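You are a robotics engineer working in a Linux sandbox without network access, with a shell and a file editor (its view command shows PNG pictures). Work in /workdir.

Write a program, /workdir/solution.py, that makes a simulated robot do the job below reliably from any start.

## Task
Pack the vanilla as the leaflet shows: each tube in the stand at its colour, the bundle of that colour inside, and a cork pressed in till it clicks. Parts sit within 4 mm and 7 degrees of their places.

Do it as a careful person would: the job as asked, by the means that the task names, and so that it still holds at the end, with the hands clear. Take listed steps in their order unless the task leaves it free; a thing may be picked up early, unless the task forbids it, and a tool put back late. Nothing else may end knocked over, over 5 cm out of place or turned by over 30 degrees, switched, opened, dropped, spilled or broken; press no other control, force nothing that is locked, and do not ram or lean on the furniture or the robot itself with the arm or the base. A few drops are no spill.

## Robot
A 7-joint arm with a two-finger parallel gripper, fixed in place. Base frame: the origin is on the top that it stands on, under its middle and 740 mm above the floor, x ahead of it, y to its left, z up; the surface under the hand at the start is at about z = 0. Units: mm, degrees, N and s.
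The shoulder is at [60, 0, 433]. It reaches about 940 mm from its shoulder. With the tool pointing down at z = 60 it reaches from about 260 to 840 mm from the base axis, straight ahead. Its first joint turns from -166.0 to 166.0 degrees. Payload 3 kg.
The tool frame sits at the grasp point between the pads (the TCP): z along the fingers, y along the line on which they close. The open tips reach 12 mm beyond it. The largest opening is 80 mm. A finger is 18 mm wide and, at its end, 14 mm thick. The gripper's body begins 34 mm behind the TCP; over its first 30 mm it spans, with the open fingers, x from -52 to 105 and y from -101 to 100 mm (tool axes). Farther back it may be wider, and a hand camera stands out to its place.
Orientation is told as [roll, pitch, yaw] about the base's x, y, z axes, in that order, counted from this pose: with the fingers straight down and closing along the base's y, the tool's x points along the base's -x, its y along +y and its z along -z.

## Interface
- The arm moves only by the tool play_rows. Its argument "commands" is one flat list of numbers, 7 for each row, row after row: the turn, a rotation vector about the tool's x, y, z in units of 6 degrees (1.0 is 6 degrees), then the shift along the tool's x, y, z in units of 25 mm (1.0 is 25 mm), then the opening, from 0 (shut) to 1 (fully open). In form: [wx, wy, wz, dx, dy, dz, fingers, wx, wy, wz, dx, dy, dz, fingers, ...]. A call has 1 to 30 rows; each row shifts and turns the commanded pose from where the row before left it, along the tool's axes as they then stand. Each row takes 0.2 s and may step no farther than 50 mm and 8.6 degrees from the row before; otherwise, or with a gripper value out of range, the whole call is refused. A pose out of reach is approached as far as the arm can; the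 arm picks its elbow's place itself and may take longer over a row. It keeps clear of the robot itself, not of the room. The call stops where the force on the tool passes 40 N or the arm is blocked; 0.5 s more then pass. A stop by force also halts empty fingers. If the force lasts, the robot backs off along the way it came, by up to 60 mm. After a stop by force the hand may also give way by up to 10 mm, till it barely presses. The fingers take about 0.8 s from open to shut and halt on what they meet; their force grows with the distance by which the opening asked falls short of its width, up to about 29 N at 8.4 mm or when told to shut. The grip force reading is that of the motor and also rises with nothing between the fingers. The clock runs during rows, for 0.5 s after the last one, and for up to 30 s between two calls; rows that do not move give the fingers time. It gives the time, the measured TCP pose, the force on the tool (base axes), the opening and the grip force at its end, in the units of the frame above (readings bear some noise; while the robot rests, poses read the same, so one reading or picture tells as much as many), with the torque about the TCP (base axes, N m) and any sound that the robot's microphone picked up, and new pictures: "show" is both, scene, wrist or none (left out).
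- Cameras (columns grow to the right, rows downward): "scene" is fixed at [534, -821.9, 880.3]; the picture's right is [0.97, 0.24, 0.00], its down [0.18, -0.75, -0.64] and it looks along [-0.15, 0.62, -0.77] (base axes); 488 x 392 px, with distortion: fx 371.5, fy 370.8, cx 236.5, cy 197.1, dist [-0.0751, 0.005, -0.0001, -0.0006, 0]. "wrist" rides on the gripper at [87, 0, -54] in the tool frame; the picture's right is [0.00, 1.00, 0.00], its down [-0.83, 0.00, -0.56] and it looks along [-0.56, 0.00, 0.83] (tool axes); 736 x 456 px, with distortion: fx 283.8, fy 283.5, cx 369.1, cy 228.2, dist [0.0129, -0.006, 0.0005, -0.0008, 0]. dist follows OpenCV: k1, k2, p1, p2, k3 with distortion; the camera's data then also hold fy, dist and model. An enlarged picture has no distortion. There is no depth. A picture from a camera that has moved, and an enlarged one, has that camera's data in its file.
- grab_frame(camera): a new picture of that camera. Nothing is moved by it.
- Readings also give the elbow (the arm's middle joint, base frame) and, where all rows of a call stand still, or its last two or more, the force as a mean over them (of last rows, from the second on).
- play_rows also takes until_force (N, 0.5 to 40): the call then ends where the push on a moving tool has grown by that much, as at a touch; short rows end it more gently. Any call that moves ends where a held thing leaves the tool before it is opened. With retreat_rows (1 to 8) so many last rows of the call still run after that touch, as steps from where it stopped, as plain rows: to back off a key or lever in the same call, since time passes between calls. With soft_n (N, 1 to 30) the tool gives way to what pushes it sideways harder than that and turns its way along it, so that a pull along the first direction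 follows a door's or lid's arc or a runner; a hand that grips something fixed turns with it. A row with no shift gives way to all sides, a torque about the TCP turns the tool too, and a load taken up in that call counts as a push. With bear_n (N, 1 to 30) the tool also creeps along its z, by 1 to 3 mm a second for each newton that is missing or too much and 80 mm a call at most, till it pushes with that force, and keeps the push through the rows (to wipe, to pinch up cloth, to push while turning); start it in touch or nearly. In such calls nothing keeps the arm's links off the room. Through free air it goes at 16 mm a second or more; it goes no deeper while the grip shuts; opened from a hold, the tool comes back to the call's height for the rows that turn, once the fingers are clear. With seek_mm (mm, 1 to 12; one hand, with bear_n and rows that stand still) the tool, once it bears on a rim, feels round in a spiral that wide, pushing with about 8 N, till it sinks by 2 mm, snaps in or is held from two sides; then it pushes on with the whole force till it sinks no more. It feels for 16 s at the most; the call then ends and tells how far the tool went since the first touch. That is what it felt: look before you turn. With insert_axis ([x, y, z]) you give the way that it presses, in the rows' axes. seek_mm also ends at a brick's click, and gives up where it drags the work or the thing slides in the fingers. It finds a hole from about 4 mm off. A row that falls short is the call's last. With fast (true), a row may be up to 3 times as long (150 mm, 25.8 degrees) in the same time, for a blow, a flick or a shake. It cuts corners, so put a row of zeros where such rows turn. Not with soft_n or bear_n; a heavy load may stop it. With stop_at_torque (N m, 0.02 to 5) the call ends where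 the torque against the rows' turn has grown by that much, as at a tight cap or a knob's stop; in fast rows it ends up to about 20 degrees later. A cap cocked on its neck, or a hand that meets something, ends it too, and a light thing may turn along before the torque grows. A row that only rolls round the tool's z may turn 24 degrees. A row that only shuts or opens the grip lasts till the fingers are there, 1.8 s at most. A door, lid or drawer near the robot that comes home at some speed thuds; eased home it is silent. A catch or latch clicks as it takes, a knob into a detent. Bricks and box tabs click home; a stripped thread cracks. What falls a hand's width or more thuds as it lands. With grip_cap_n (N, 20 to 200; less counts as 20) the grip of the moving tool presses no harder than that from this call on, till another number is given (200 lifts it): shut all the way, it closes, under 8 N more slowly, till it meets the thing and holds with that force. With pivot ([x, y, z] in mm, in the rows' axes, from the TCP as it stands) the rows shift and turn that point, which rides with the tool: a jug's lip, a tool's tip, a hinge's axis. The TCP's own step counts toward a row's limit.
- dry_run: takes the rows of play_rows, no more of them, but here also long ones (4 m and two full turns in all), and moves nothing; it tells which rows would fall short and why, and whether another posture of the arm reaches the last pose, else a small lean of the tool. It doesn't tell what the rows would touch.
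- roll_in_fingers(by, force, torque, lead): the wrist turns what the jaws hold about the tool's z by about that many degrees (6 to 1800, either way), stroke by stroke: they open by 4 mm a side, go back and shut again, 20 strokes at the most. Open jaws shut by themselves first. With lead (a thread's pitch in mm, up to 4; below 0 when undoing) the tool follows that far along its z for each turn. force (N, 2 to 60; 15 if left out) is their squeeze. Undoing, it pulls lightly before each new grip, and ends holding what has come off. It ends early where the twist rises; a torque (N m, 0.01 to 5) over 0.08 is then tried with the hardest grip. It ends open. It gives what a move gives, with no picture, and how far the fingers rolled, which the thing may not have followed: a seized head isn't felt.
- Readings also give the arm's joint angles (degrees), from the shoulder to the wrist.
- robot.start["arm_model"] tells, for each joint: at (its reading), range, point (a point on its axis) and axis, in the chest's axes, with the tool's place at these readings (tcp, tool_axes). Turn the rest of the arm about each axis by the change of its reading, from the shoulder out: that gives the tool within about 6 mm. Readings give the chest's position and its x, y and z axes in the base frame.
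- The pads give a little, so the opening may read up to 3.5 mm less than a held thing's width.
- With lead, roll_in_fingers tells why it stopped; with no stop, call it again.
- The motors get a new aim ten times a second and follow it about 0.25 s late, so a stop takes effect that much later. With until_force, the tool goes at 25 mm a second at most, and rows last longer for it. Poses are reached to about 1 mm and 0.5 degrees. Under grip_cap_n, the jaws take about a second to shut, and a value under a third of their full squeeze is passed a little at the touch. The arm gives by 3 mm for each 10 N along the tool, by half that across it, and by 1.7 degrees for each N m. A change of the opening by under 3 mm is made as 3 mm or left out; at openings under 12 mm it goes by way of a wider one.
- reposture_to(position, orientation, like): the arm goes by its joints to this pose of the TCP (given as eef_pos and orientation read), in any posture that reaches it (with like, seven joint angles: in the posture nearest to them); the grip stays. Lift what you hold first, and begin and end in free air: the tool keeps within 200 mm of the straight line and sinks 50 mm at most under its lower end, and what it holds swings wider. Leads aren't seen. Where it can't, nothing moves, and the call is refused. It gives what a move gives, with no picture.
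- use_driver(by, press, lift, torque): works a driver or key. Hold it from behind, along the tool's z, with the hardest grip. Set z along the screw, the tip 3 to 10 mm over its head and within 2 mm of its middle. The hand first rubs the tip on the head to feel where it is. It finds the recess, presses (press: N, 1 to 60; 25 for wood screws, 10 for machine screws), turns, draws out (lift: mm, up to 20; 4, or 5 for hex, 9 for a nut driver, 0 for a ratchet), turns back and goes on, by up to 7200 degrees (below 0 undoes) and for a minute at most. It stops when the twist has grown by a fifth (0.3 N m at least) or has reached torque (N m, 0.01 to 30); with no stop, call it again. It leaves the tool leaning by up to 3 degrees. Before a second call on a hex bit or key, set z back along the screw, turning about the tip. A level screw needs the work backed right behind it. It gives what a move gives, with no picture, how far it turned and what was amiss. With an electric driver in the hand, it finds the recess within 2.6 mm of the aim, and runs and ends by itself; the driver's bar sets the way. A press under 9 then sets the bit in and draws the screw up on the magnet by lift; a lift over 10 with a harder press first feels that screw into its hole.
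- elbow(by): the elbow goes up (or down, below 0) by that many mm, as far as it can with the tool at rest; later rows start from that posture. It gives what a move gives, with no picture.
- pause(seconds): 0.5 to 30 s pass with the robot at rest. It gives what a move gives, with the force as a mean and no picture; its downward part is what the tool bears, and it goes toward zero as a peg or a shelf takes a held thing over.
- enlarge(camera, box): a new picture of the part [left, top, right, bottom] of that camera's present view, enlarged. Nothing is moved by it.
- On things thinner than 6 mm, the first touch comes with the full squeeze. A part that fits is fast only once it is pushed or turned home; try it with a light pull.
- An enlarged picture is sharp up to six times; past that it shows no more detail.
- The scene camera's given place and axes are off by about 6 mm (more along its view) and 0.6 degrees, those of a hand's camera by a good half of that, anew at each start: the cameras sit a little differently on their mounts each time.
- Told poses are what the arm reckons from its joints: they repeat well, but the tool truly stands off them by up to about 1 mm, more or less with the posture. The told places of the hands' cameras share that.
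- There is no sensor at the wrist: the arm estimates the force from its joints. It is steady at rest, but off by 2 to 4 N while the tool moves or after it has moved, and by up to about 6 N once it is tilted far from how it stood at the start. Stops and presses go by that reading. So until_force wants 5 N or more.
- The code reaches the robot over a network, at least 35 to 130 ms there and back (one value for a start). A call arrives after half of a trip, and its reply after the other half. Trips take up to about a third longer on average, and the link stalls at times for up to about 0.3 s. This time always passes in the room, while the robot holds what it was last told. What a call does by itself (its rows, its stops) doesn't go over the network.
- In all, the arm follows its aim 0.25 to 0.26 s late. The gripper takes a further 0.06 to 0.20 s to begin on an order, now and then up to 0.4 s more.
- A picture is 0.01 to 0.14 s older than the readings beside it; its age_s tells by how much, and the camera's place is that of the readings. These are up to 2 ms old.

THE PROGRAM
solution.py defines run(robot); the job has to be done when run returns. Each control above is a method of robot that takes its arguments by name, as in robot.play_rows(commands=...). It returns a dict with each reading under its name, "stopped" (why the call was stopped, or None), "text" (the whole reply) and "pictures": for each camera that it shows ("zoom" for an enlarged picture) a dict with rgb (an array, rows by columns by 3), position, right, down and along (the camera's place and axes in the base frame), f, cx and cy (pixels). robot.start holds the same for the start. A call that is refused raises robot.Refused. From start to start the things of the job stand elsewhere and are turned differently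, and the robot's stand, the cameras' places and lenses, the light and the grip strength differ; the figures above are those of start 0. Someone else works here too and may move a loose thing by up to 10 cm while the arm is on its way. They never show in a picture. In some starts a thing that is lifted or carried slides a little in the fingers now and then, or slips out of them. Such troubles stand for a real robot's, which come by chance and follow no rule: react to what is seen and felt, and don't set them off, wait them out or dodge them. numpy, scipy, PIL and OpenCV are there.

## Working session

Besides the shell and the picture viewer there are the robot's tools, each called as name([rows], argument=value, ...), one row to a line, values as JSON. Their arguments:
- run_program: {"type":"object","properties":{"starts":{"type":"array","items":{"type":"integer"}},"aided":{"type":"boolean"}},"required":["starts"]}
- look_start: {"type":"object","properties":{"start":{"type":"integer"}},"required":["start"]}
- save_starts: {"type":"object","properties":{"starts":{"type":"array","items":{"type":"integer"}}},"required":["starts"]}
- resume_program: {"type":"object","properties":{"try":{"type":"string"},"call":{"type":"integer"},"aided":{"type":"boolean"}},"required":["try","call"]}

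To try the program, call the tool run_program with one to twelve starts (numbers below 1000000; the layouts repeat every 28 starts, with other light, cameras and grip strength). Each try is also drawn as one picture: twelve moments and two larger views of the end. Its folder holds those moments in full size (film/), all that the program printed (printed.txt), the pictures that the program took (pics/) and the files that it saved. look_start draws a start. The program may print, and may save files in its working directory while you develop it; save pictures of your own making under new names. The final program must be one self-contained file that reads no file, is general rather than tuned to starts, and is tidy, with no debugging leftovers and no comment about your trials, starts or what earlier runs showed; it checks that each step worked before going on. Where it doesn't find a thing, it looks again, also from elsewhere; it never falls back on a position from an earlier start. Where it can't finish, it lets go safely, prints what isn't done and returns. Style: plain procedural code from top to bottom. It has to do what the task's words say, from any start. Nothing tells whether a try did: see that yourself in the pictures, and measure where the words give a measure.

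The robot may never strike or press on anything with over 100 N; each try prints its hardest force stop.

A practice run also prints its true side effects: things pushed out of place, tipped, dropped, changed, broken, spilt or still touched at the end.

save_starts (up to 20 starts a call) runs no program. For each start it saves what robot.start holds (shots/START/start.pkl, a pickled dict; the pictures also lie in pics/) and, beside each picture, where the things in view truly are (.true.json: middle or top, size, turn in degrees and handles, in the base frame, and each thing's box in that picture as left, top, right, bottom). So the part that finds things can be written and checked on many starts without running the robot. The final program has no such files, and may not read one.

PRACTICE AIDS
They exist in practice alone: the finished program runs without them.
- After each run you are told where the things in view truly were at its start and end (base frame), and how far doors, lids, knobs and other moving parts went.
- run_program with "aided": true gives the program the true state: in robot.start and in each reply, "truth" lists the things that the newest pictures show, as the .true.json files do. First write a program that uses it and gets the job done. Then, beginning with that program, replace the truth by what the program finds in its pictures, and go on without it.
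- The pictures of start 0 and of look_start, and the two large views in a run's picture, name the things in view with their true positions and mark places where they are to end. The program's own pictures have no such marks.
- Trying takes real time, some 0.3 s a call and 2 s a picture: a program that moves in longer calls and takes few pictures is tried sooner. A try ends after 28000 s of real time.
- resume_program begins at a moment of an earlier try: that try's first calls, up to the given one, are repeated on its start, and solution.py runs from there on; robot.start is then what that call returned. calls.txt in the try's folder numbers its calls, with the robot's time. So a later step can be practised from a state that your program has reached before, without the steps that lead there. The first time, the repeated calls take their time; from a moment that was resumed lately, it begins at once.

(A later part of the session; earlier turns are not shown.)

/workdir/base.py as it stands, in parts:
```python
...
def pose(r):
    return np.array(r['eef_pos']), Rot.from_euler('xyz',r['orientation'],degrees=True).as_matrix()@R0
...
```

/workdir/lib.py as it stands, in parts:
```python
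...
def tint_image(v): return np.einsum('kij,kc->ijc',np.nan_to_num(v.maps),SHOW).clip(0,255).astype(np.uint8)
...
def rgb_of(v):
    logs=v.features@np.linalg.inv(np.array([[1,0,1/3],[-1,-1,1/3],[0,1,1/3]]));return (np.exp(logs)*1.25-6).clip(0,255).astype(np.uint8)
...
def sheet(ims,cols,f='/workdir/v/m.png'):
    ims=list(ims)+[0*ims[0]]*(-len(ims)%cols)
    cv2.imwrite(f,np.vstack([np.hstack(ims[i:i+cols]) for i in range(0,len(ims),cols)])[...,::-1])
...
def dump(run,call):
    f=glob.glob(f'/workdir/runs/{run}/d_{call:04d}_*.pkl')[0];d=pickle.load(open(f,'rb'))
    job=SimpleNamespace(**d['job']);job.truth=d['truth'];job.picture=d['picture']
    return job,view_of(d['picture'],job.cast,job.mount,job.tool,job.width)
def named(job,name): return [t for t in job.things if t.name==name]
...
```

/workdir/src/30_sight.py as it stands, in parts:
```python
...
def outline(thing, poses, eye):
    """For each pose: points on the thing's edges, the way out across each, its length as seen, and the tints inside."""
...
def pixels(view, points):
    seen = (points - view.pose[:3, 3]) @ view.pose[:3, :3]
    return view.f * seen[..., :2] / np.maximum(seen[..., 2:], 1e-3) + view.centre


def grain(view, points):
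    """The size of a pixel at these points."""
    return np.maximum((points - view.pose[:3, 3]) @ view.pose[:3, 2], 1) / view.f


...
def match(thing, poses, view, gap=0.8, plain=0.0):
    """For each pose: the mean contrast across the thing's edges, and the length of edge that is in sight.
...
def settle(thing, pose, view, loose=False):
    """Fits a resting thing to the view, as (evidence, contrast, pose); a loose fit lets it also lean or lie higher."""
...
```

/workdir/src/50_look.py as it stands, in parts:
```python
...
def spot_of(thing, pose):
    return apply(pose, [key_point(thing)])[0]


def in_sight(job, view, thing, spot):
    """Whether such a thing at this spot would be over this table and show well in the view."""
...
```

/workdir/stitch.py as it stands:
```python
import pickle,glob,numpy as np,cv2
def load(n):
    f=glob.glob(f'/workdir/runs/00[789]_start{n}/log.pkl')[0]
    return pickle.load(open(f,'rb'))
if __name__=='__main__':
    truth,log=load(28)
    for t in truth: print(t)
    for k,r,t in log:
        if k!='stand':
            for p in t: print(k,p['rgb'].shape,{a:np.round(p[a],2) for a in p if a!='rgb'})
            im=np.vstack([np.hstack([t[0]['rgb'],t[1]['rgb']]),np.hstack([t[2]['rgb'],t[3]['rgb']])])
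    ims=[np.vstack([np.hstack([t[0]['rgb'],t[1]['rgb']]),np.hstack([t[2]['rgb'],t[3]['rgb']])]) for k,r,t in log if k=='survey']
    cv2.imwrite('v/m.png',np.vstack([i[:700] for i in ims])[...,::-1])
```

```bash
cd /workdir; cat src/60_job.py; cat lib.py
```

```text
RIM = HOLE_FLOOR + TUBE_LENGTH
BACK_OFF = 55.0
SPINS = frame(axes=turn(2, np.radians(np.arange(0, 360, 12))))
WIDTHS = {"tube": 29.5, "bundle": 18.0, "cork": 33.5}
OPENINGS = {"tube": (54, 42, 37), "bundle": (36, 28, 24), "cork": (56, 44, 40)}
GRIPS = {  # cost, the tool's lean from the thing's axis, and the TCP's place across and along that axis
    "tube": [(abs(lean) / 30, lean, 0, 128) for lean in (0, -15, -30, -42, -54)]
            + [(2 + abs(lean + 50) / 20, lean, -3, 122) for lean in (-45, -60, -75)]
            + [(3, -48, -7, 139), (4, -62, -3, 104), (5, -75, -3, 92), (6, -90, -3, 75), (7, -90, -3, 45)],
    "bundle": [(extra + abs(lean + 45) / 20, lean, across, height) for lean in (-45, -33, -60, -75, -90)
               for extra, across, height in ((0, -8.5, 34), (2, -6, 50), (3, -6, 12))],
    "cork": [(abs(lean) / 25, lean, 0, 25) for lean in (0, 15, -15, 30, -30, 45, -45)]
            + [(1.5 + abs(lean) / 25, lean, 2 * np.sign(lean), 22) for lean in (20, -20, 35, -35, 50, -50, 65, -65)]}
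LAYOVER_RESTS = {"tube": ((0, 0), (4, 1)), "bundle": ((0, 1),), "cork": ((0, 0), (4, 2), (12, 1))}  # cost and index in RESTS
SPARE_GRIPS = {  # grips that serve only to bring a thing to a better place
    "tube": [(5 + abs(height - 75) / 25 + abs(abs(lean) - 80) / 40, lean, 3 * np.sign(lean), height)
             for lean in (-120, -105, -90, -75, -60, -45, 45, 60, 75, 90, 105, 120) for height in (15, 35, 55, 75, 95, 115, 135)],
    "bundle": [(4 + abs(height) / 25, lean, 8 * np.sign(lean), height)
               for lean in (-90, -70, -50, 50, 70, 90) for height in (-34, -12, 0, 22, 34)],
    "cork": [(3 + abs(abs(lean) - 120) / 20, lean, 2 * np.sign(lean), 10) for lean in (-140, -128, -115, 115, 128, 140)]
            + [(5, lean, 2 * np.sign(lean), 19) for lean in (-105, -90, -78, 78, 90, 105)] + [(7, 180, 0, 11)]}


def destination(job, thing):
    """Where a thing goes: its pose, the height of the mouth that it enters, and how low the TCP may go."""
    return SimpleNamespace(pose=seat(job, thing), mouth=STAND_TOP if thing.kind == "tube" else RIM,
                           lowest=RIM + 19 if thing.kind == "bundle" else 0, final=True, cost=0)


def height_to_clear(thing, pose, mouth):
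    """How far a thing at this pose has to rise for its underside to come level with the mouth."""
    low, high, radius = BODIES[thing.kind]
    return mouth - pose[2, 3] - min(low * pose[2, 2], high * pose[2, 2]) + radius * norm(pose[:2, 2])


def plan_taking(job, thing, pose, grip, solids):
    """The best way to get this grip on a thing at this pose, as (cost, tool pose, posture before it, opening)."""
    ends = [pose[:3, 2], -pose[:3, 2]] if thing.kind == "bundle" else [pose[:3, 2]]
    tools = (along(pose[:3, 3], ends)[:, None] @ SPINS @ grip).reshape(-1, 4, 4)
    for extra, opening in enumerate(OPENINGS[thing.kind]):
        costs, entries = rate_poses(tools, hand_shape(opening), solids, job.q, (-BACK_OFF * tools[:, :3, 2], 60 * UP))
        costs += extra ** 2 + job.chance.uniform(0, 0.1, len(costs))
        if np.isfinite(costs.min()):
            break
    return costs.min(), tools[costs.argmin()], entries[costs.argmin()], opening


def plan_putting(job, thing, goal, grip, solids):
    """The best way to bring a thing in this grip to the goal, as (cost, posture above it)."""
    tools = along(goal.pose[:3, 3], goal.pose[:3, 2]) @ SPINS @ grip
    lifts = np.maximum(0, goal.lowest - tools[:, 2, 3])
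    tools = shifted(tools, lifts[:, None] * UP)
    rises = (height_to_clear(thing, goal.pose, goal.mouth) + 30 - lifts)[:, None] * UP
    costs, entries = rate_poses(tools, hand_shape(WIDTHS[thing.kind] + 12), solids, job.q, (rises, -BACK_OFF * tools[:, :3, 2]))
    costs[lifts > (np.inf if goal.final else 6)] = np.inf
    return costs.min(), entries[costs.argmin()]


def plan_carrying(job, thing, pose, goals):
    """The best grip for taking a thing from this pose to one of the goals, with the plan for taking it; or None."""
    solids, best, plan = obstacles(job, thing), np.inf, None
    for cost, lean, across, height in sorted(GRIPS[thing.kind] + ([] if goals[0].final else SPARE_GRIPS[thing.kind])):
        grip = frame([across, 0, height], turn(1, np.radians(lean)) @ DOWN_AXES)
        if cost + 4 > best or hand_clearance(grip, HAND_BALLS, [body(thing.kind, np.eye(4))]) < -3:
            continue
        taking, tool, entry, opening = plan_taking(job, thing, pose, grip, solids)
        for goal in goals:
            total = cost + taking + goal.cost
            if total + 1 < best:
                total += plan_putting(job, thing, goal, grip, solids)[0]
                if total < best:
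                    best, plan = total, SimpleNamespace(cost=total, grip=grip, tool=tool, entry=entry, opening=opening, goal=goal)
    return plan


def layovers(job, thing):
    """Free places on the table, well within reach, where a thing may be put down to be taken anew; the best first."""
    spots = apply(job.leaflet.pose, job.chance.uniform([-480, -480, 0], [480, -40, 0], (400, 3)))
    room = clearance(spots[:, None] + 5 * UP, 140.0, obstacles(job)[1:])
    spots = spots[np.argsort(np.abs(norm(spots - SHOULDER * [1, 1, 0]) - 480) - 4 * room)[:7]]
    goals = []
    for (extra, rest), spot in itertools.product(LAYOVER_RESTS[thing.kind], spots):
        pose = frame(spot, turn(2, job.chance.uniform(0, 2 * np.pi))) @ RESTS[thing.kind][rest]
        middle = apply(pose, [np.mean(BODIES[thing.kind][:2]) * UP])[0]
        goals.append(SimpleNamespace(pose=shifted(pose, (spot - middle) * [1, 1, 0]), mouth=15, lowest=18, final=False, cost=extra))
    return goals


def foreseen(job, thing):
    """The job as it will stand when it is this thing's turn."""
    turn_of = [other is thing for other in job.things].index(True)
    earlier = [SimpleNamespace(**{**vars(other), "pose": seat(job, other)}) for other in job.things[:turn_of]]
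    return SimpleNamespace(**{**vars(job), "things": earlier + job.things[turn_of:]})


def plan_move(job, thing, aside):
    """A plan that brings a loose thing to its place, or else to a layover; or None."""
    direct = None if aside else plan_carrying(job, thing, thing.pose, [destination(job, thing)])
    return direct or plan_carrying(job, thing, thing.pose, layovers(job, thing))


def clear_way(job, thing):
    """Moves aside the loose part that most keeps the hand from this thing."""
    others = [other for other in job.things if other.slot and other.pose is not None and not other.placed and other is not thing]
    rest = [one for one in job.things if not any(one is other for other in others)]
    plan = plan_move(SimpleNamespace(**{**vars(job), "things": rest}), thing, False)
    if plan and others:
        tools, shape = np.array([plan.tool, tool_at(plan.entry)]), hand_shape(plan.opening)
        room = [min(*hand_clearance(tools, shape, solids), arm_clearance(plan.entry, solids))
                for solids in ([body(other.kind, other.pose)] for other in others)]
        if min(room) < CLEAR:
            move(job, others[np.argmin(room)], aside=True)


def take(job, thing, aside):
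    """Picks a loose thing up and returns the goal that the grip suits."""
    if not find(job, thing):
        raise LookupError(f"the {thing.name} is nowhere to be seen")
    for _ in range(4):
        plan = plan_move(job, thing, aside)
        if not plan:
            if not aside:
                clear_way(job, thing)
            raise RuntimeError(f"the hand couldn't get at the {thing.name}")
        held_at = np.linalg.inv(thing.pose) @ plan.tool
        set_fingers(job, plan.opening)
        if not travel(job, plan.entry):
            raise RuntimeError(f"there is no free way to the {thing.name}")
        if not any(thing is other for other in notice(job, snap(job))):
            raise RuntimeError(f"the {thing.name} isn't where it was")
        tool = thing.pose @ held_at
        ways_in = shifted(np.tile(tool, (6, 1, 1)), np.outer(np.linspace(0, -BACK_OFF, 6), tool[:3, 2]))
        if apart(tool, plan.tool) < 12 and hand_clearance(ways_in, hand_shape(plan.opening), obstacles(job, thing)).min() > 0:
            break
    else:
        raise RuntimeError(f"the {thing.name} doesn't show in one place twice")
    arrived = glide(job, ways_in[3], 12) and glide(job, tool, 4, until_force=8)
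    if not arrived and apart(job.tool, tool) > 5:
        raise RuntimeError(f"the fingers met something on the way to the {thing.name}")
    set_fingers(job, 0)
    if abs(job.width - WIDTHS[thing.kind]) > 4:
        set_fingers(job, plan.opening)
        raise RuntimeError(f"the fingers didn't close on the {thing.name}")
    thing.held, thing.grip = True, plan.grip
    glide(job, shifted(job.tool, 60 * UP), 10)
    return plan.goal


def hover(job, thing, goal):
    """Brings the held thing over the goal, and returns the tool pose that sets it there."""
    for _ in range(4):
        cost, entry = plan_putting(job, thing, goal, thing.grip, obstacles(job))
        if not (np.isfinite(cost) and travel(job, entry)):
            raise RuntimeError(f"the {thing.name} can't be brought there as it is held")
        grip, before, view = thing.grip, goal.pose, snap(job)
        if not measure_load(job, thing, view) and goal.final:
            raise RuntimeError(f"the {thing.name} doesn't show between the fingers")
        if goal.final and track_stand(job, view):
            goal.pose = seat(job, thing)
        if apart(grip, thing.grip) + apart(before, goal.pose) < 10:
            tool = aligned(thing.pose, goal.pose) @ thing.grip
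            return shifted(tool, max(0, goal.lowest - tool[2, 3]) * UP)
    raise RuntimeError(f"the {thing.name} doesn't keep still in the fingers")


def put(job, thing, goal):
    """Lowers the held thing into its goal, and lets go once it is in."""
    tool = hover(job, thing, goal)
    depth = height_to_clear(thing, tool @ np.linalg.inv(thing.grip), goal.mouth)
    glide(job, shifted(tool, (depth + 5) * UP), 5, until_force=8)
    if goal.final and thing.kind == "bundle":
        glide(job, tool, 4, until_force=6)
        home = job.tool[2, 3] - tool[2, 3] < depth / 2
    else:
        for seeking in (False, True):
            if seeking:
                play(job, np.zeros((5, 6)), bear_n=8, seek_mm=5, insert_axis=(-UP @ job.tool[:3, :3]).tolist())
                tool = shifted(job.tool, (goal.pose[2, 3] - thing.pose[2, 3]) * UP)
            glide(job, shifted(tool, -5 * UP * goal.final), 2, until_force=7)
            measure_load(job, thing, snap(job))
            home = abs(thing.pose[2, 3] - goal.pose[2, 3]) < (4.5 if goal.final else 12)
            if home or not goal.final or thing.pose[2, 3] < goal.pose[2, 3]:
                break
    if not home:
        raise RuntimeError(f"the {thing.name} didn't go in")
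    thing.held, thing.placed, thing.pose, thing.grain = False, goal.final, goal.pose, np.inf
    set_fingers(job, WIDTHS[thing.kind] + 12)
    glide(job, job.tool @ frame(-BACK_OFF * UP), 12)


def press(job, cork):
    """Presses a cork that sits in its tube home with the shut fingers; tells whether it clicked."""
    tools = seat(job, cork) @ SPINS @ frame((CORK_HEIGHT + 12) * UP, DOWN_AXES)
    set_fingers(job, 0)
    costs, entries = rate_poses(tools, hand_shape(0), obstacles(job, cork), job.q, (35 * UP,))
    if not (np.isfinite(costs.min()) and travel(job, entries[costs.argmin()])):
        raise RuntimeError("the hand can't get over the cork")
    tool = tools[costs.argmin()]
    glide(job, shifted(tool, 14 * UP), 8)
    glide(job, shifted(tool, -3 * UP), 2, until_force=7)
    for _ in range(16):
        if "snap" in job.heard or job.push > 34 or job.tool[2, 3] < tool[2, 3] - 4:
            break
        if not play(job, [[0, 0, 0, 0, 0, 1.5 / 25], [0] * 6]):
            break
    glide(job, shifted(job.tool, 55 * UP), 12)
    return "snap" in job.heard


def recover(job):
    """Gets the hand out of a tight spot, straight up, and gives what fell the time to come to rest."""
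    try:
        if job.tool[2, 3] < 260:
            glide(job, shifted(job.tool, 50 * UP), 10)
        note(job, job.robot.pause(seconds=2))
    except RuntimeError as trouble:
        print(f"While backing off: {trouble}.")


def set_aside(job, thing):
    """Puts the held thing down on a free part of the table."""
    for layover in layovers(job, thing):
        if np.isfinite(plan_putting(job, thing, layover, thing.grip, obstacles(job))[0]):
            return put(job, thing, layover)
    raise RuntimeError(f"there is no place to put the {thing.name} down")


def let_go(job, thing):
    """Frees the hand of what it still holds: at a free place, or else by lowering it till it rests on something."""
    for _ in range(3):
        try:
            return set_aside(job, thing)
        except RuntimeError as trouble:
            print(f"While putting down: {trouble}.")
            recover(job)
        if not thing.held:
            return
    thing.held = False
    glide(job, shifted(job.tool, (15 - job.tool[2, 3]) * UP), 4, until_force=7)
    set_fingers(job, WIDTHS[thing.kind] + 12)
    glide(job, job.tool @ frame(-BACK_OFF * UP), 12)


def move(job, thing, aside=False):
    """Brings a loose thing to its place, or only aside, with fresh attempts after setbacks; tells whether it got there."""
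    failures, goal = 0, None
    for _ in range(6 if aside else 14):
        try:
            if not thing.held:
                failures, goal, job.heard = 0, take(job, thing, aside), ""
            if failures < 3:
                put(job, thing, goal)
            else:
                set_aside(job, thing)
            if aside or thing.placed:
                return True
        except RuntimeError as trouble:
            print(f"Setback: {trouble}.")
            if thing.placed:
                return True
            failures += 1
            recover(job)
        except LookupError as trouble:
            print(f"Setback: {trouble}.")
            break
    if thing.held:
        let_go(job, thing)
    return False


def lies_home(job, thing):
    """Tells whether a thing that is nowhere else to be seen is in its place after all."""
    thing.pose, thing.placed = seat(job, thing), True
    if not confirm(job, thing):
        lose(thing)
    return thing.placed


def pack(job, thing):
    """Puts one thing in its place and checks it there; tells whether that is done."""
    for _ in range(5):
        try:
            if not (thing.placed or move(job, thing) or thing.pose is None and lies_home(job, thing)):
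                break
            clicked = thing.kind == "cork" and ("snap" in job.heard or press(job, thing))
            seen = confirm(job, thing)
            if clicked or seen and thing.kind != "cork":
                return True
            if not seen:
                lose(thing)
        except RuntimeError as trouble:
            print(f"Setback: {trouble}.")
            recover(job)
    return False


def make_room(job, thing):
    """Moves a thing aside, while it still can be got at, if the filled stand would hem it in."""
    goals = [destination(job, thing)]
    later = plan_carrying(foreseen(job, thing), thing, thing.pose, goals)
    if not later or later.cost > 9:
        now = plan_carrying(job, thing, thing.pose, goals)
        if now and (not later or now.cost < later.cost - 2):
            move(job, thing, aside=True)


def run(robot):
    parts = [new_thing(kind, slot) for kind in ("tube", "bundle", "cork") for slot in COLOURS]
    job = SimpleNamespace(robot=robot, stand=new_thing("stand"), leaflet=new_thing("leaflet"), mount=np.eye(4), opening=80,
                          things=parts + [new_thing("mug"), new_thing("orange")], heard="", chance=np.random.default_rng(0))
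    undone = list(range(len(parts)))
    try:
        note(job, robot.start)
        calibrate(job, survey(job))
        for thing in parts:
            if thing.pose is None:
                find(job, thing)
        for thing in parts:
            if thing.pose is not None and thing.kind != "tube":
                make_room(job, thing)
        for k, thing in enumerate(parts):
            if k - len(COLOURS) not in undone and pack(job, thing):
                undone.remove(k)
    except (RuntimeError, robot.Refused) as trouble:
        print(f"Stopping: {trouble}.")
    for k in undone:
        print(f"Not done: the {parts[k].kind} at {parts[k].slot}.")
    if not undone:
        print("All four tubes are in the stand, filled and corked.")
import glob,pickle,time,sys
for _f in sorted(glob.glob('/workdir/src/*.py')): exec(compile(open(_f).read(),_f,'exec'))
from stitch import load
N=sorted(int(f.split('start')[1]) for f in glob.glob('/workdir/runs/00[78]_start*'))
SHOW=np.array([[255,0,0],[255,255,0],[0,200,0],[0,0,255],[140,0,140],[80,20,60],[0,0,0],[255,255,255],[255,140,0],[170,130,80],[90,110,120],[0,0,0],[0,0,0],[0,0,0],[0,0,0],[0,0,0]],np.float32)
def tint_image(v): return np.einsum('kij,kc->ijc',np.nan_to_num(v.maps),SHOW).clip(0,255).astype(np.uint8)
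def Thing(kind,colour=None,pose=None): return SimpleNamespace(kind=kind,colour=colour,pose=pose,held=False)
def layout(n):
    import os
    if not os.path.exists('/tmp/layouts.pkl'):
        import json
        A={k:{} for k in range(28)}
        def add(k,L):
            for t in L: A[k].setdefault((t['name'],tuple(t['centre'])),t)
        for k in range(28):
            for f in glob.glob(f'/workdir/shots/{k}/**/*.true.json',recursive=True):
                j=json.load(open(f));add(k,j if isinstance(j,list) else j.get('things',j.get('truth')))
        for m in N: add(m%28,load(m)[0])
        pickle.dump({k:list(v.values()) for k,v in A.items()},open('/tmp/layouts.pkl','wb'))
    return pickle.load(open('/tmp/layouts.pkl','rb'))[n%28]
def tool_of(r): return frame(r['eef_pos'],Rotation.from_euler('xyz',r['orientation'],degrees=True).as_matrix()@DOWN_AXES)
def crop(im,v,P,mm,px=160):
    u=pixels(v,np.array(P,float));s=px/(mm/grain(v,np.array(P,float)))
    return cv2.warpAffine(im,np.array([[s,0,px/2-u[0]*s],[0,s,px/2-u[1]*s]]),(px,px),flags=cv2.INTER_CUBIC),u,s
def rgb_of(v):
    logs=v.features@np.linalg.inv(np.array([[1,0,1/3],[-1,-1,1/3],[0,1,1/3]]));return (np.exp(logs)*1.25-6).clip(0,255).astype(np.uint8)
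def overlay(im,v,thing,mm=120,px=200,P=None):
    P=apply(thing.pose,[key_point(thing)])[0] if P is None else P
    c,u,s=crop(im,v,P,mm,px);pts,out,L,t=outline(thing,thing.pose[None],v.pose[:3,3])
    for p,l in zip((pixels(v,pts[0])-u)*s+px/2,L[0]):
        if l>.02: cv2.circle(c,tuple(int(a) for a in (p*8).clip(-9999,9999)),8,(0,255,255),-1,cv2.LINE_AA,3)
    return c
def sheet(ims,cols,f='/workdir/v/m.png'):
    ims=list(ims)+[0*ims[0]]*(-len(ims)%cols)
    cv2.imwrite(f,np.vstack([np.hstack(ims[i:i+cols]) for i in range(0,len(ims),cols)])[...,::-1])
def inview(v,P):
    u=pixels(v,np.array(P,float));return 0<u[0]<v.maps.shape[2] and 0<u[1]<v.maps.shape[1]
def dump(run,call):
    f=glob.glob(f'/workdir/runs/{run}/d_{call:04d}_*.pkl')[0];d=pickle.load(open(f,'rb'))
    job=SimpleNamespace(**d['job']);job.truth=d['truth'];job.picture=d['picture']
    return job,view_of(d['picture'],job.cast,job.mount,job.tool,job.width)
def named(job,name): return [t for t in job.things if t.name==name]
def calls_of(run): return sorted(int(f.split('/')[-1][2:6]) for f in glob.glob(f'/workdir/runs/{run}/d_*.pkl'))
def fine_image(v): return (np.nan_to_num(np.stack([v.maps[-1],v.maps[-1]-v.maps[-2],v.maps[-2]],-1))*255).clip(0,255).astype(np.uint8)
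```

```bash
cd /workdir; export OMP_NUM_THREADS=1 OPENBLAS_NUM_THREADS=1; cat inhand.py tr.sh; timeout 200 python3 inhand.py 017_start13:376,383,397,405,526,553,621 017_start14:414,505,612,616; ls runs
```

```text
from lib import *
ims=[]
for a in sys.argv[1:]:
    run,cs=a.split(':')
    for c in cs.split(','):
        job,v=dump(run,int(c));th=[t for t in job.things if t.held][0]
        measure_load(job,th,v);im=rgb_of(v)
        P=apply(th.pose,[[0,0,13.5]])[0] if th.kind=='cork' else job.tool[:3,3];mm=80 if th.kind=='cork' else 200
        a=np.vstack([crop(im,v,P,mm,240)[0],overlay(im,v,th,mm,240,P)])
        T=[t for t in job.truth if th.kind in t['name']];t=min(T,key=lambda t:norm(np.array(t['centre'])-P)) if T else {}
        cv2.putText(a,f"{run[-2:]}/{c} lean {np.degrees(rotation_vector(th.grip[:3,:3]@DOWN_AXES))[1]:.0f} tilt {np.degrees(np.arccos(th.pose[2,2].clip(-1,1))):.0f} true {t.get('tilt')}",(2,12),0,.45,(255,255,0),1);ims.append(a)
sheet(ims,6)
#!/bin/bash
# tr.sh run from to [pattern]
awk -v a=$2 -v b=$3 '{match($0,/c[0-9]+\]/); n=substr($0,RSTART+1,RLENGTH-2)+0; if(n>=a&&n<=b) print}' /workdir/runs/$1/trace.txt | grep -E "${4:-.}" | sed -E 's/^\[ *[0-9.]+ c([0-9]+)\] +/\1 /; s/stand@\[[^]]*\];? ?//; s/\.0([],])/\1/g; s/ \([0-9.]+s\)$//; s/; the commanded pose[^h]*(has|he )?.*heard/ heard/; s/, /,/g' | cut -c1-${W:-210}
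003_start2
004_start2
005_start19
005_start5
006_start0
007_start28
007_start29
007_start30
007_start31
007_start32
007_start33
007_start34
007_start35
007_start36
007_start37
007_start38
007_start39
008_start41
008_start42
008_start43
008_start44
008_start46
008_start47
008_start50
008_start51
008_start52
008_start53
009_start0
010_start0
011_start0
012_start0
013_start0
013_start1
013_start2
013_start3
014_start0
015_start0
016_start1
016_start19
016_start4
016_start5
016_start6
016_start7
016_start8
016_start9
017_start10
017_start11
017_start12
017_start13
017_start14
017_start15
017_start16
017_start17
017_start18
017_start20
```

View /workdir/v/m.png

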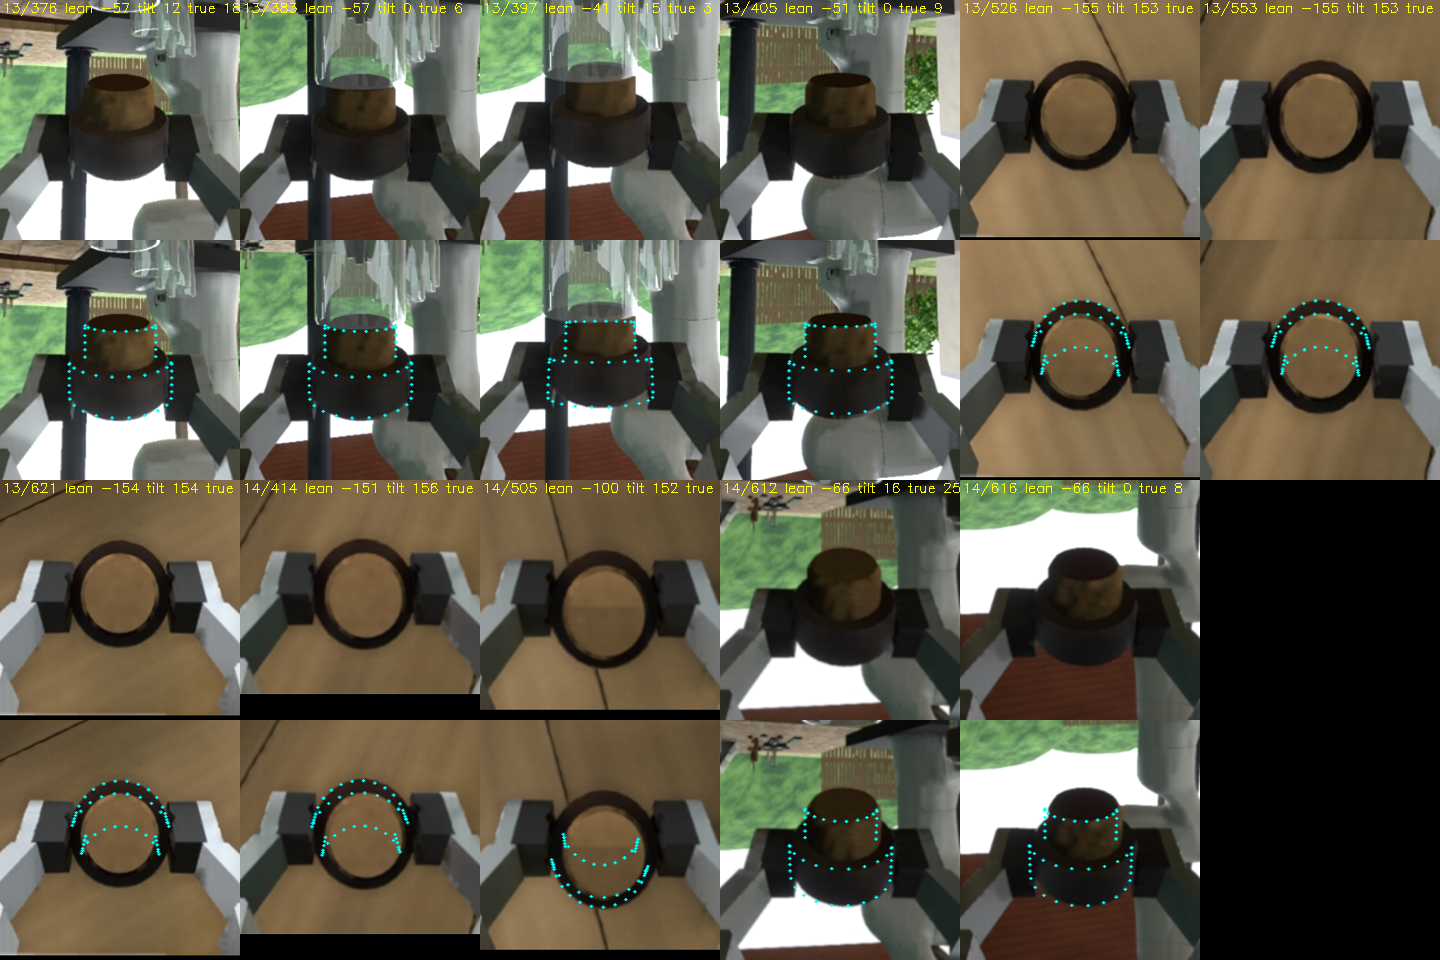

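```bash
cd /workdir; for r in runs/016_* runs/017_*; do echo "== $r: $(grep -c 'TEST DROP' $r/trace.txt) test drops; $(tail -1 $r/trace.txt | cut -c1-80)"; grep -B0 -E "TEST DROP|left the tool" $r/trace.txt | sed -E 's/^\[ *[0-9.]+ c([0-9]+)\] +/\1 /' | cut -c1-170 | head -8; done 2>&1 | head -90
```

```text
== runs/016_start1: 0 test drops; [1401.5 c853]  end pictures 158 cpu 257
329 !reposture_to stopped: the held thing left the tool; the commanded pose is now the measured one heard: thud F [-0.3, -0.7, -1.0] pos [163.6, -655.1, 115.2] w 0.0
--
622 !play_rows stopped: stopped in row 8: the held thing left the tool; the commanded pose is now the measured one heard: None F [-0.9, 0.5, -0.7] pos [128.4, -453.1, 85.
== runs/016_start19: 0 test drops; [ 718.8 c427]  end pictures 61 cpu 159
== runs/016_start4: 0 test drops; [ 766.1 c449]  end pictures 67 cpu 179
== runs/016_start5: 0 test drops; [ 996.4 c459]  end pictures 68 cpu 426
114 !play_rows stopped: stopped in row 5: the held thing left the tool; the commanded pose is now the measured one heard: None F [-0.3, 0.6, -0.9] pos [256.3, 54.3, 55.6]
== runs/016_start6: 0 test drops; [ 707.2 c405]  end pictures 59 cpu 153
== runs/016_start7: 0 test drops; [ 690.8 c416]  end pictures 60 cpu 137
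== runs/016_start8: 0 test drops; [ 875.7 c414]  end pictures 57 cpu 261
== runs/016_start9: 0 test drops; [ 767.2 c458]  end pictures 65 cpu 157
== runs/017_start10: 3 test drops; [2411.2 c1451]  end pictures 249 cpu 504
280 !TEST DROP cork [462.7, 32.0, 245.2]
--
704 !TEST DROP cork [651.2, -344.8, 154.2]
--
1102 !TEST DROP cork [499.8, -295.0, 85.1]
== runs/017_start11: 3 test drops; [2099.0 c840]          end pictures 130 cpu 907
50 !TEST DROP red tube [630.9, 131.1, 370.6]
--
273 !TEST DROP yellow tube [579.9, 354.2, 292.5]
--
370 !TEST DROP red bundle [443.0, -149.8, 249.4]
== runs/017_start12: 4 test drops; [1288.6 c813]  end pictures 125 cpu 226
85 !TEST DROP yellow tube [324.8, -6.9, 185.4]
--
172 !TEST DROP blue tube [384.2, 135.5, 347.5]
--
312 !TEST DROP blue bundle [299.6, -512.0, 89.5]
--
466 !TEST DROP cork [112.9, -711.3, 85.1]
--
== runs/017_start13: 4 test drops; [1700.8 c975]  end pictures 160 cpu 293
290 !TEST DROP cork [690.5, 232.9, 198.6]
--
441 !TEST DROP cork [468.2, 336.9, 232.3]
--
502 !TEST DROP cork [440.1, 198.0, 225.2]
--
861 !TEST DROP cork [812.6, 299.1, 84.4]
== runs/017_start14: 5 test drops; [1263.3 c738]  end pictures 108 cpu 223
113 !TEST DROP green tube [245.2, -265.1, 188.3]
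--
161 !TEST DROP blue tube [387.0, -309.0, 226.4]
--
220 !TEST DROP red bundle [265.3, -734.0, 90.8]
--
392 !TEST DROP cork [101.1, -629.4, 552.0]
--
== runs/017_start15: 0 test drops; [   2.0 c1]    glide  True to [-95.6, 536.7, 450.0] off [0.7, -0.1, -0.9] push -
== runs/017_start16: 0 test drops; [   1.4 c1]    glide  True to [141.2, -361.9, 450.0] off [-0.4, 0.4, -0.4] push 
== runs/017_start17: 1 test drops; [ 927.4 c484]  end pictures 68 cpu 282
167 !TEST DROP red bundle [611.7, -250.8, 118.7]
--
187 !reposture_to stopped: the held thing left the tool; the commanded pose is now the measured one heard: thud, thud F [-3.7, 0.6, 1.0] pos [554.6, -453.2, 470.4] w 0.0
== runs/017_start18: 0 test drops; [  43.4 c38]    snap  tool [415.0, 46.0, 241.0] z [0.0, -0.0, -1.0] (0.2s)
== runs/017_start20: 2 test drops; [1089.0 c685]  end pictures 95 cpu 191
51 !TEST DROP red tube [132.9, 364.8, 187.9]
--
458 !TEST DROP green bundle [685.8, 352.4, 161.4]
```

```bash
cd /workdir; W=230 ./tr.sh 017_start20 0 400 'green tube|TEST|RAISED' | head -50
```

```text
38 notice  blue bundle@[657,341,22]; cork@[536,-1,13]; cork@[645,191,13]; cork@[642,438,13] e[-1.4,-1.7,0.5]; cork@[436,320,13]; green tube@[168,214,75]; orange@[841,596,36]; red bundle@[709,342,22]; red tube@[134,363,75]; yellow 
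38 notice  blue tube@[-15,447,75] e[-1.5,1.6,0]; cork@[436,321,13]; cork@[534,2,14] e[-1.5,3,0.5]; green tube@[168,214,75]; red tube@[133,365,75]; yellow tube@[58,339,75]
38 notice  cork@[646,193,14]; cork@[436,321,14]; cork@[644,441,14]; green tube@[168,216,75]; red tube@[134,365,75]; yellow tube@[59,338,75]
38 notice  blue bundle@[655,343,22] e[-2.1,0.7,0]; cork@[434,322,14] e[-1.7,1.2,0.5]; cork@[534,2,14] e[-1.5,3,0.5]; cork@[640,440,14] e[-3.2,-0,0.5]; green bundle@[758,344,22] e[-3.2,0.1,0]; green tube@[168,216,75]; red bundle@[7
41 notice  cork@[434,322,14] e[-1.7,1.2,0.5]; green tube@[167,217,75]; red tube@[133,366,75]; yellow tube@[58,339,75]
45 notice  cork@[435,322,14]; green tube@[167,216,75]; red tube@[133,365,75]; yellow tube@[58,340,75]
51 !TEST DROP red tube [132.9,364.8,187.9]
51 glide  RAISED RuntimeError('the red tube slipped out of the fingers')
51 take red tube RAISED RuntimeError('the red tube slipped out of the fingers')
56 notice  blue tube@[-15,446,75]; cork@[534,2,14] e[-1.5,3,0.5]; green tube@[167,216,75]; red tube@[132,365,75]; yellow tube@[58,340,75]
63 notice  blue tube@[-15,446,75]; green tube@[168,217,75]; red tube@[133,365,75]
67 notice  blue tube@[-14,446,75]; green tube@[168,216,75]; red tube@[133,365,75]
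83 notice  blue tube@[-14,446,75]; cork@[436,322,14]; green tube@[168,216,75]; yellow tube@[58,340,75]
86 notice  blue tube@[-14,446,75]; green tube@[168,216,75]; yellow tube@[58,340,75]
90 notice  blue tube@[-15,446,75]; green tube@[167,217,75]; yellow tube@[58,339,75]
108 notice  blue tube@[-15,446,75]; cork@[437,322,14]; green tube@[167,217,75]
108 pack green tube
108 take green tube
108 find green tube
108 inspect green tube
111 notice  blue tube@[-15,446,75]; green tube@[168,216,75]
111 plan_move green tube cost 4.0 final True to [305,223,8] up 1.0 grip [0,0,128] lean [0,0,0] open 54 q [16,14,59,156,142,-20,-94]
119 take green tube RAISED RuntimeError("the green tube isn't where it was")
121 take green tube
121 find green tube
121 inspect green tube
131 notice  cork@[437,321,14]; green tube@[168,216,75]
131 plan_move green tube cost 4.0 final True to [305,223,8] up 1.0 grip [0,0,128] lean [0,0,0] open 54 q [13,15,62,157,139,-21,-103]
138 take green tube RAISED RuntimeError("the green tube isn't where it was")
140 take green tube
140 find green tube
140 inspect green tube
146 notice  green tube@[168,216,75]
146 plan_move green tube cost 4.1 final True to [305,222,8] up 1.0 grip [0,0,128] lean [0,0,0] open 54 q [13,15,62,157,139,-20,-103]
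153 take green tube RAISED RuntimeError("the green tube isn't where it was")
155 take green tube
155 find green tube
155 inspect green tube
160 notice  blue tube@[-15,446,75]; green tube@[168,216,75]
160 plan_move green tube cost 4.0 final True to [305,223,8] up 1.0 grip [0,0,128] lean [0,0,0] open 54 q [18,14,56,156,144,-20,-120]
168 take green tube RAISED RuntimeError("the green tube isn't where it was")
170 take green tube
170 find green tube
170 inspect green tube
181 notice  cork@[437,321,14]; green tube@[168,216,75]
181 plan_move green tube cost 4.0 final True to [305,223,8] up 1.0 grip [0,0,128] lean [0,0,0] open 54 q [16,14,59,156,142,-20,-94]
187 take green tube RAISED RuntimeError("the green tube isn't where it was")
189 take green tube
189 find green tube
189 inspect green tube
```

```bash
cd /workdir; export OMP_NUM_THREADS=1 OPENBLAS_NUM_THREADS=1; W=230 ./tr.sh 017_start20 108 122; W=200 ./tr.sh 017_start20 250 345 'plan_move|RAISED|snap|notice|travel' | tail -22; cat > /tmp/a.py <<'E'
import sys; sys.path.insert(0,'/workdir')
from lib import *
ims=[]
for c in (119,138):
    job,v=dump('017_start20',c);th=named(job,'green tube')[0]
    im=rgb_of(v).copy();pts,out,L,t=outline(th,th.pose[None],v.pose[:3,3])
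    for p,l in zip(pixels(v,pts[0]),L[0]):
        if l>.02: cv2.circle(im,tuple(int(a) for a in p.clip(-9999,9999)),1,(0,255,255),-1)
    ims+= [im,tint_image(v)]
    print(settle(th,th.pose,v)[:2], match(th,th.pose[None],v,plain=.5), in_sight(job,v,th,spot_of(th,th.pose)),grain(v,spot_of(th,th.pose)))
sheet(ims,2)
E
python3 /tmp/a.py
```

```text
108 snap  tool [355,220,257] z [-0.15,0.09,-0.99]
108 notice  blue tube@[-15,446,75]; cork@[437,322,14]; green tube@[167,217,75]
108 shows_seated yellow tube True
108 pack green tube
108 take green tube
108 find green tube
108 inspect green tube
110 travel  True qerr 8.1 tool [227,277,201] w 41.4
111 snap  tool [227,277,201] z [-0.26,-0.27,-0.93]
111 notice  blue tube@[-15,446,75]; green tube@[168,216,75]
111 plan_move green tube cost 4.0 final True to [305,223,8] up 1.0 grip [0,0,128] lean [0,0,0] open 54 q [16,14,59,156,142,-20,-94]
112 set_fingers  54 -> 53.6
118 travel  True qerr 1.7 tool [168,217,183] w 53.6
119 snap  tool [168,217,183] z [-0,0.01,-1]
119 notice 
119 take green tube RAISED RuntimeError("the green tube isn't where it was")
119 recover 
120 glide  True to [168.1,216.6,233.3] off [0.1,-0.5,-1] push -1.2 w 53.6
121 take green tube
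121 find green tube
121 inspect green tube
302 notice  cork@[537,-1,14]; cork@[437,321,14]
302 take green tube RAISED RuntimeError("the green tube isn't where it was")
308 travel  True qerr 3.8 tool [228,276,201] w 53.6
309 snap  tool [228,276,201] z [-0.26,-0.26,-0.93]
309 notice  blue tube@[-15,446,75]; green tube@[168,216,75]
309 plan_move green tube cost 4.1 final True to [305,223,8] up 1.0 grip [0,0,128] lean [0,0,0] open 54 q [15,15,60,157,141,-20,-129]
316 travel  True qerr 3.6 tool [167,216,183] w 53.6
317 snap  tool [167,216,183] z [0,0,-1]
317 notice  blue tube@[-15,446,75]; green tube@[167,216,75]
326 travel  True qerr 3.3 tool [304,223,192] w 29.6
327 snap  tool [304,223,192] z [-0,-0,-1]
330 snap  tool [305,223,136] z [-0.01,0,-1]
336 travel  True qerr 2.2 tool [239,318,256] w 41.8
337 snap  tool [239,318,256] z [0.09,-0.15,-0.98]
337 notice  blue bundle@[655,342,22] e[-2.3,0.3,0]; cork@[437,321,14]; cork@[646,193,14]; cork@[537,-1,14]; cork@[639,441,14] e[-3.8,0.7,0.5]; green bundle@[756,344,22] e[-4.6,0.2,0]; red bundle@[705,
340 travel  True qerr 1.8 tool [-14,491,217] w 41.8
341 snap  tool [-14,491,217] z [0,-0.14,-0.99]
341 notice  blue tube@[-15,446,75]; cork@[437,321,14]; mug@[-158,582,48] e[12.4,-8.4,0.5]
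341 plan_move blue tube cost 2.8 final True to [314,158,8] up 1.0 grip [0,0,128] lean [0,0,0] open 54 q [91,13,7,146,-5,20,-185]
344 travel  True qerr 2.1 tool [-15,446,184] w 53.6
345 snap  tool [-15,446,184] z [0,0,-1]
345 notice  blue tube@[-15,446,75]
(np.float64(-42.64393295006788), np.float64(0.06933419782317694)) (array([0.23541474]), array([185.92679634])) False 0.7132664059299688
(np.float64(-30.441663085570955), np.float64(0.13682269832219013)) (array([0.30075469]), array([185.55858443])) True 0.7140071443151234
```

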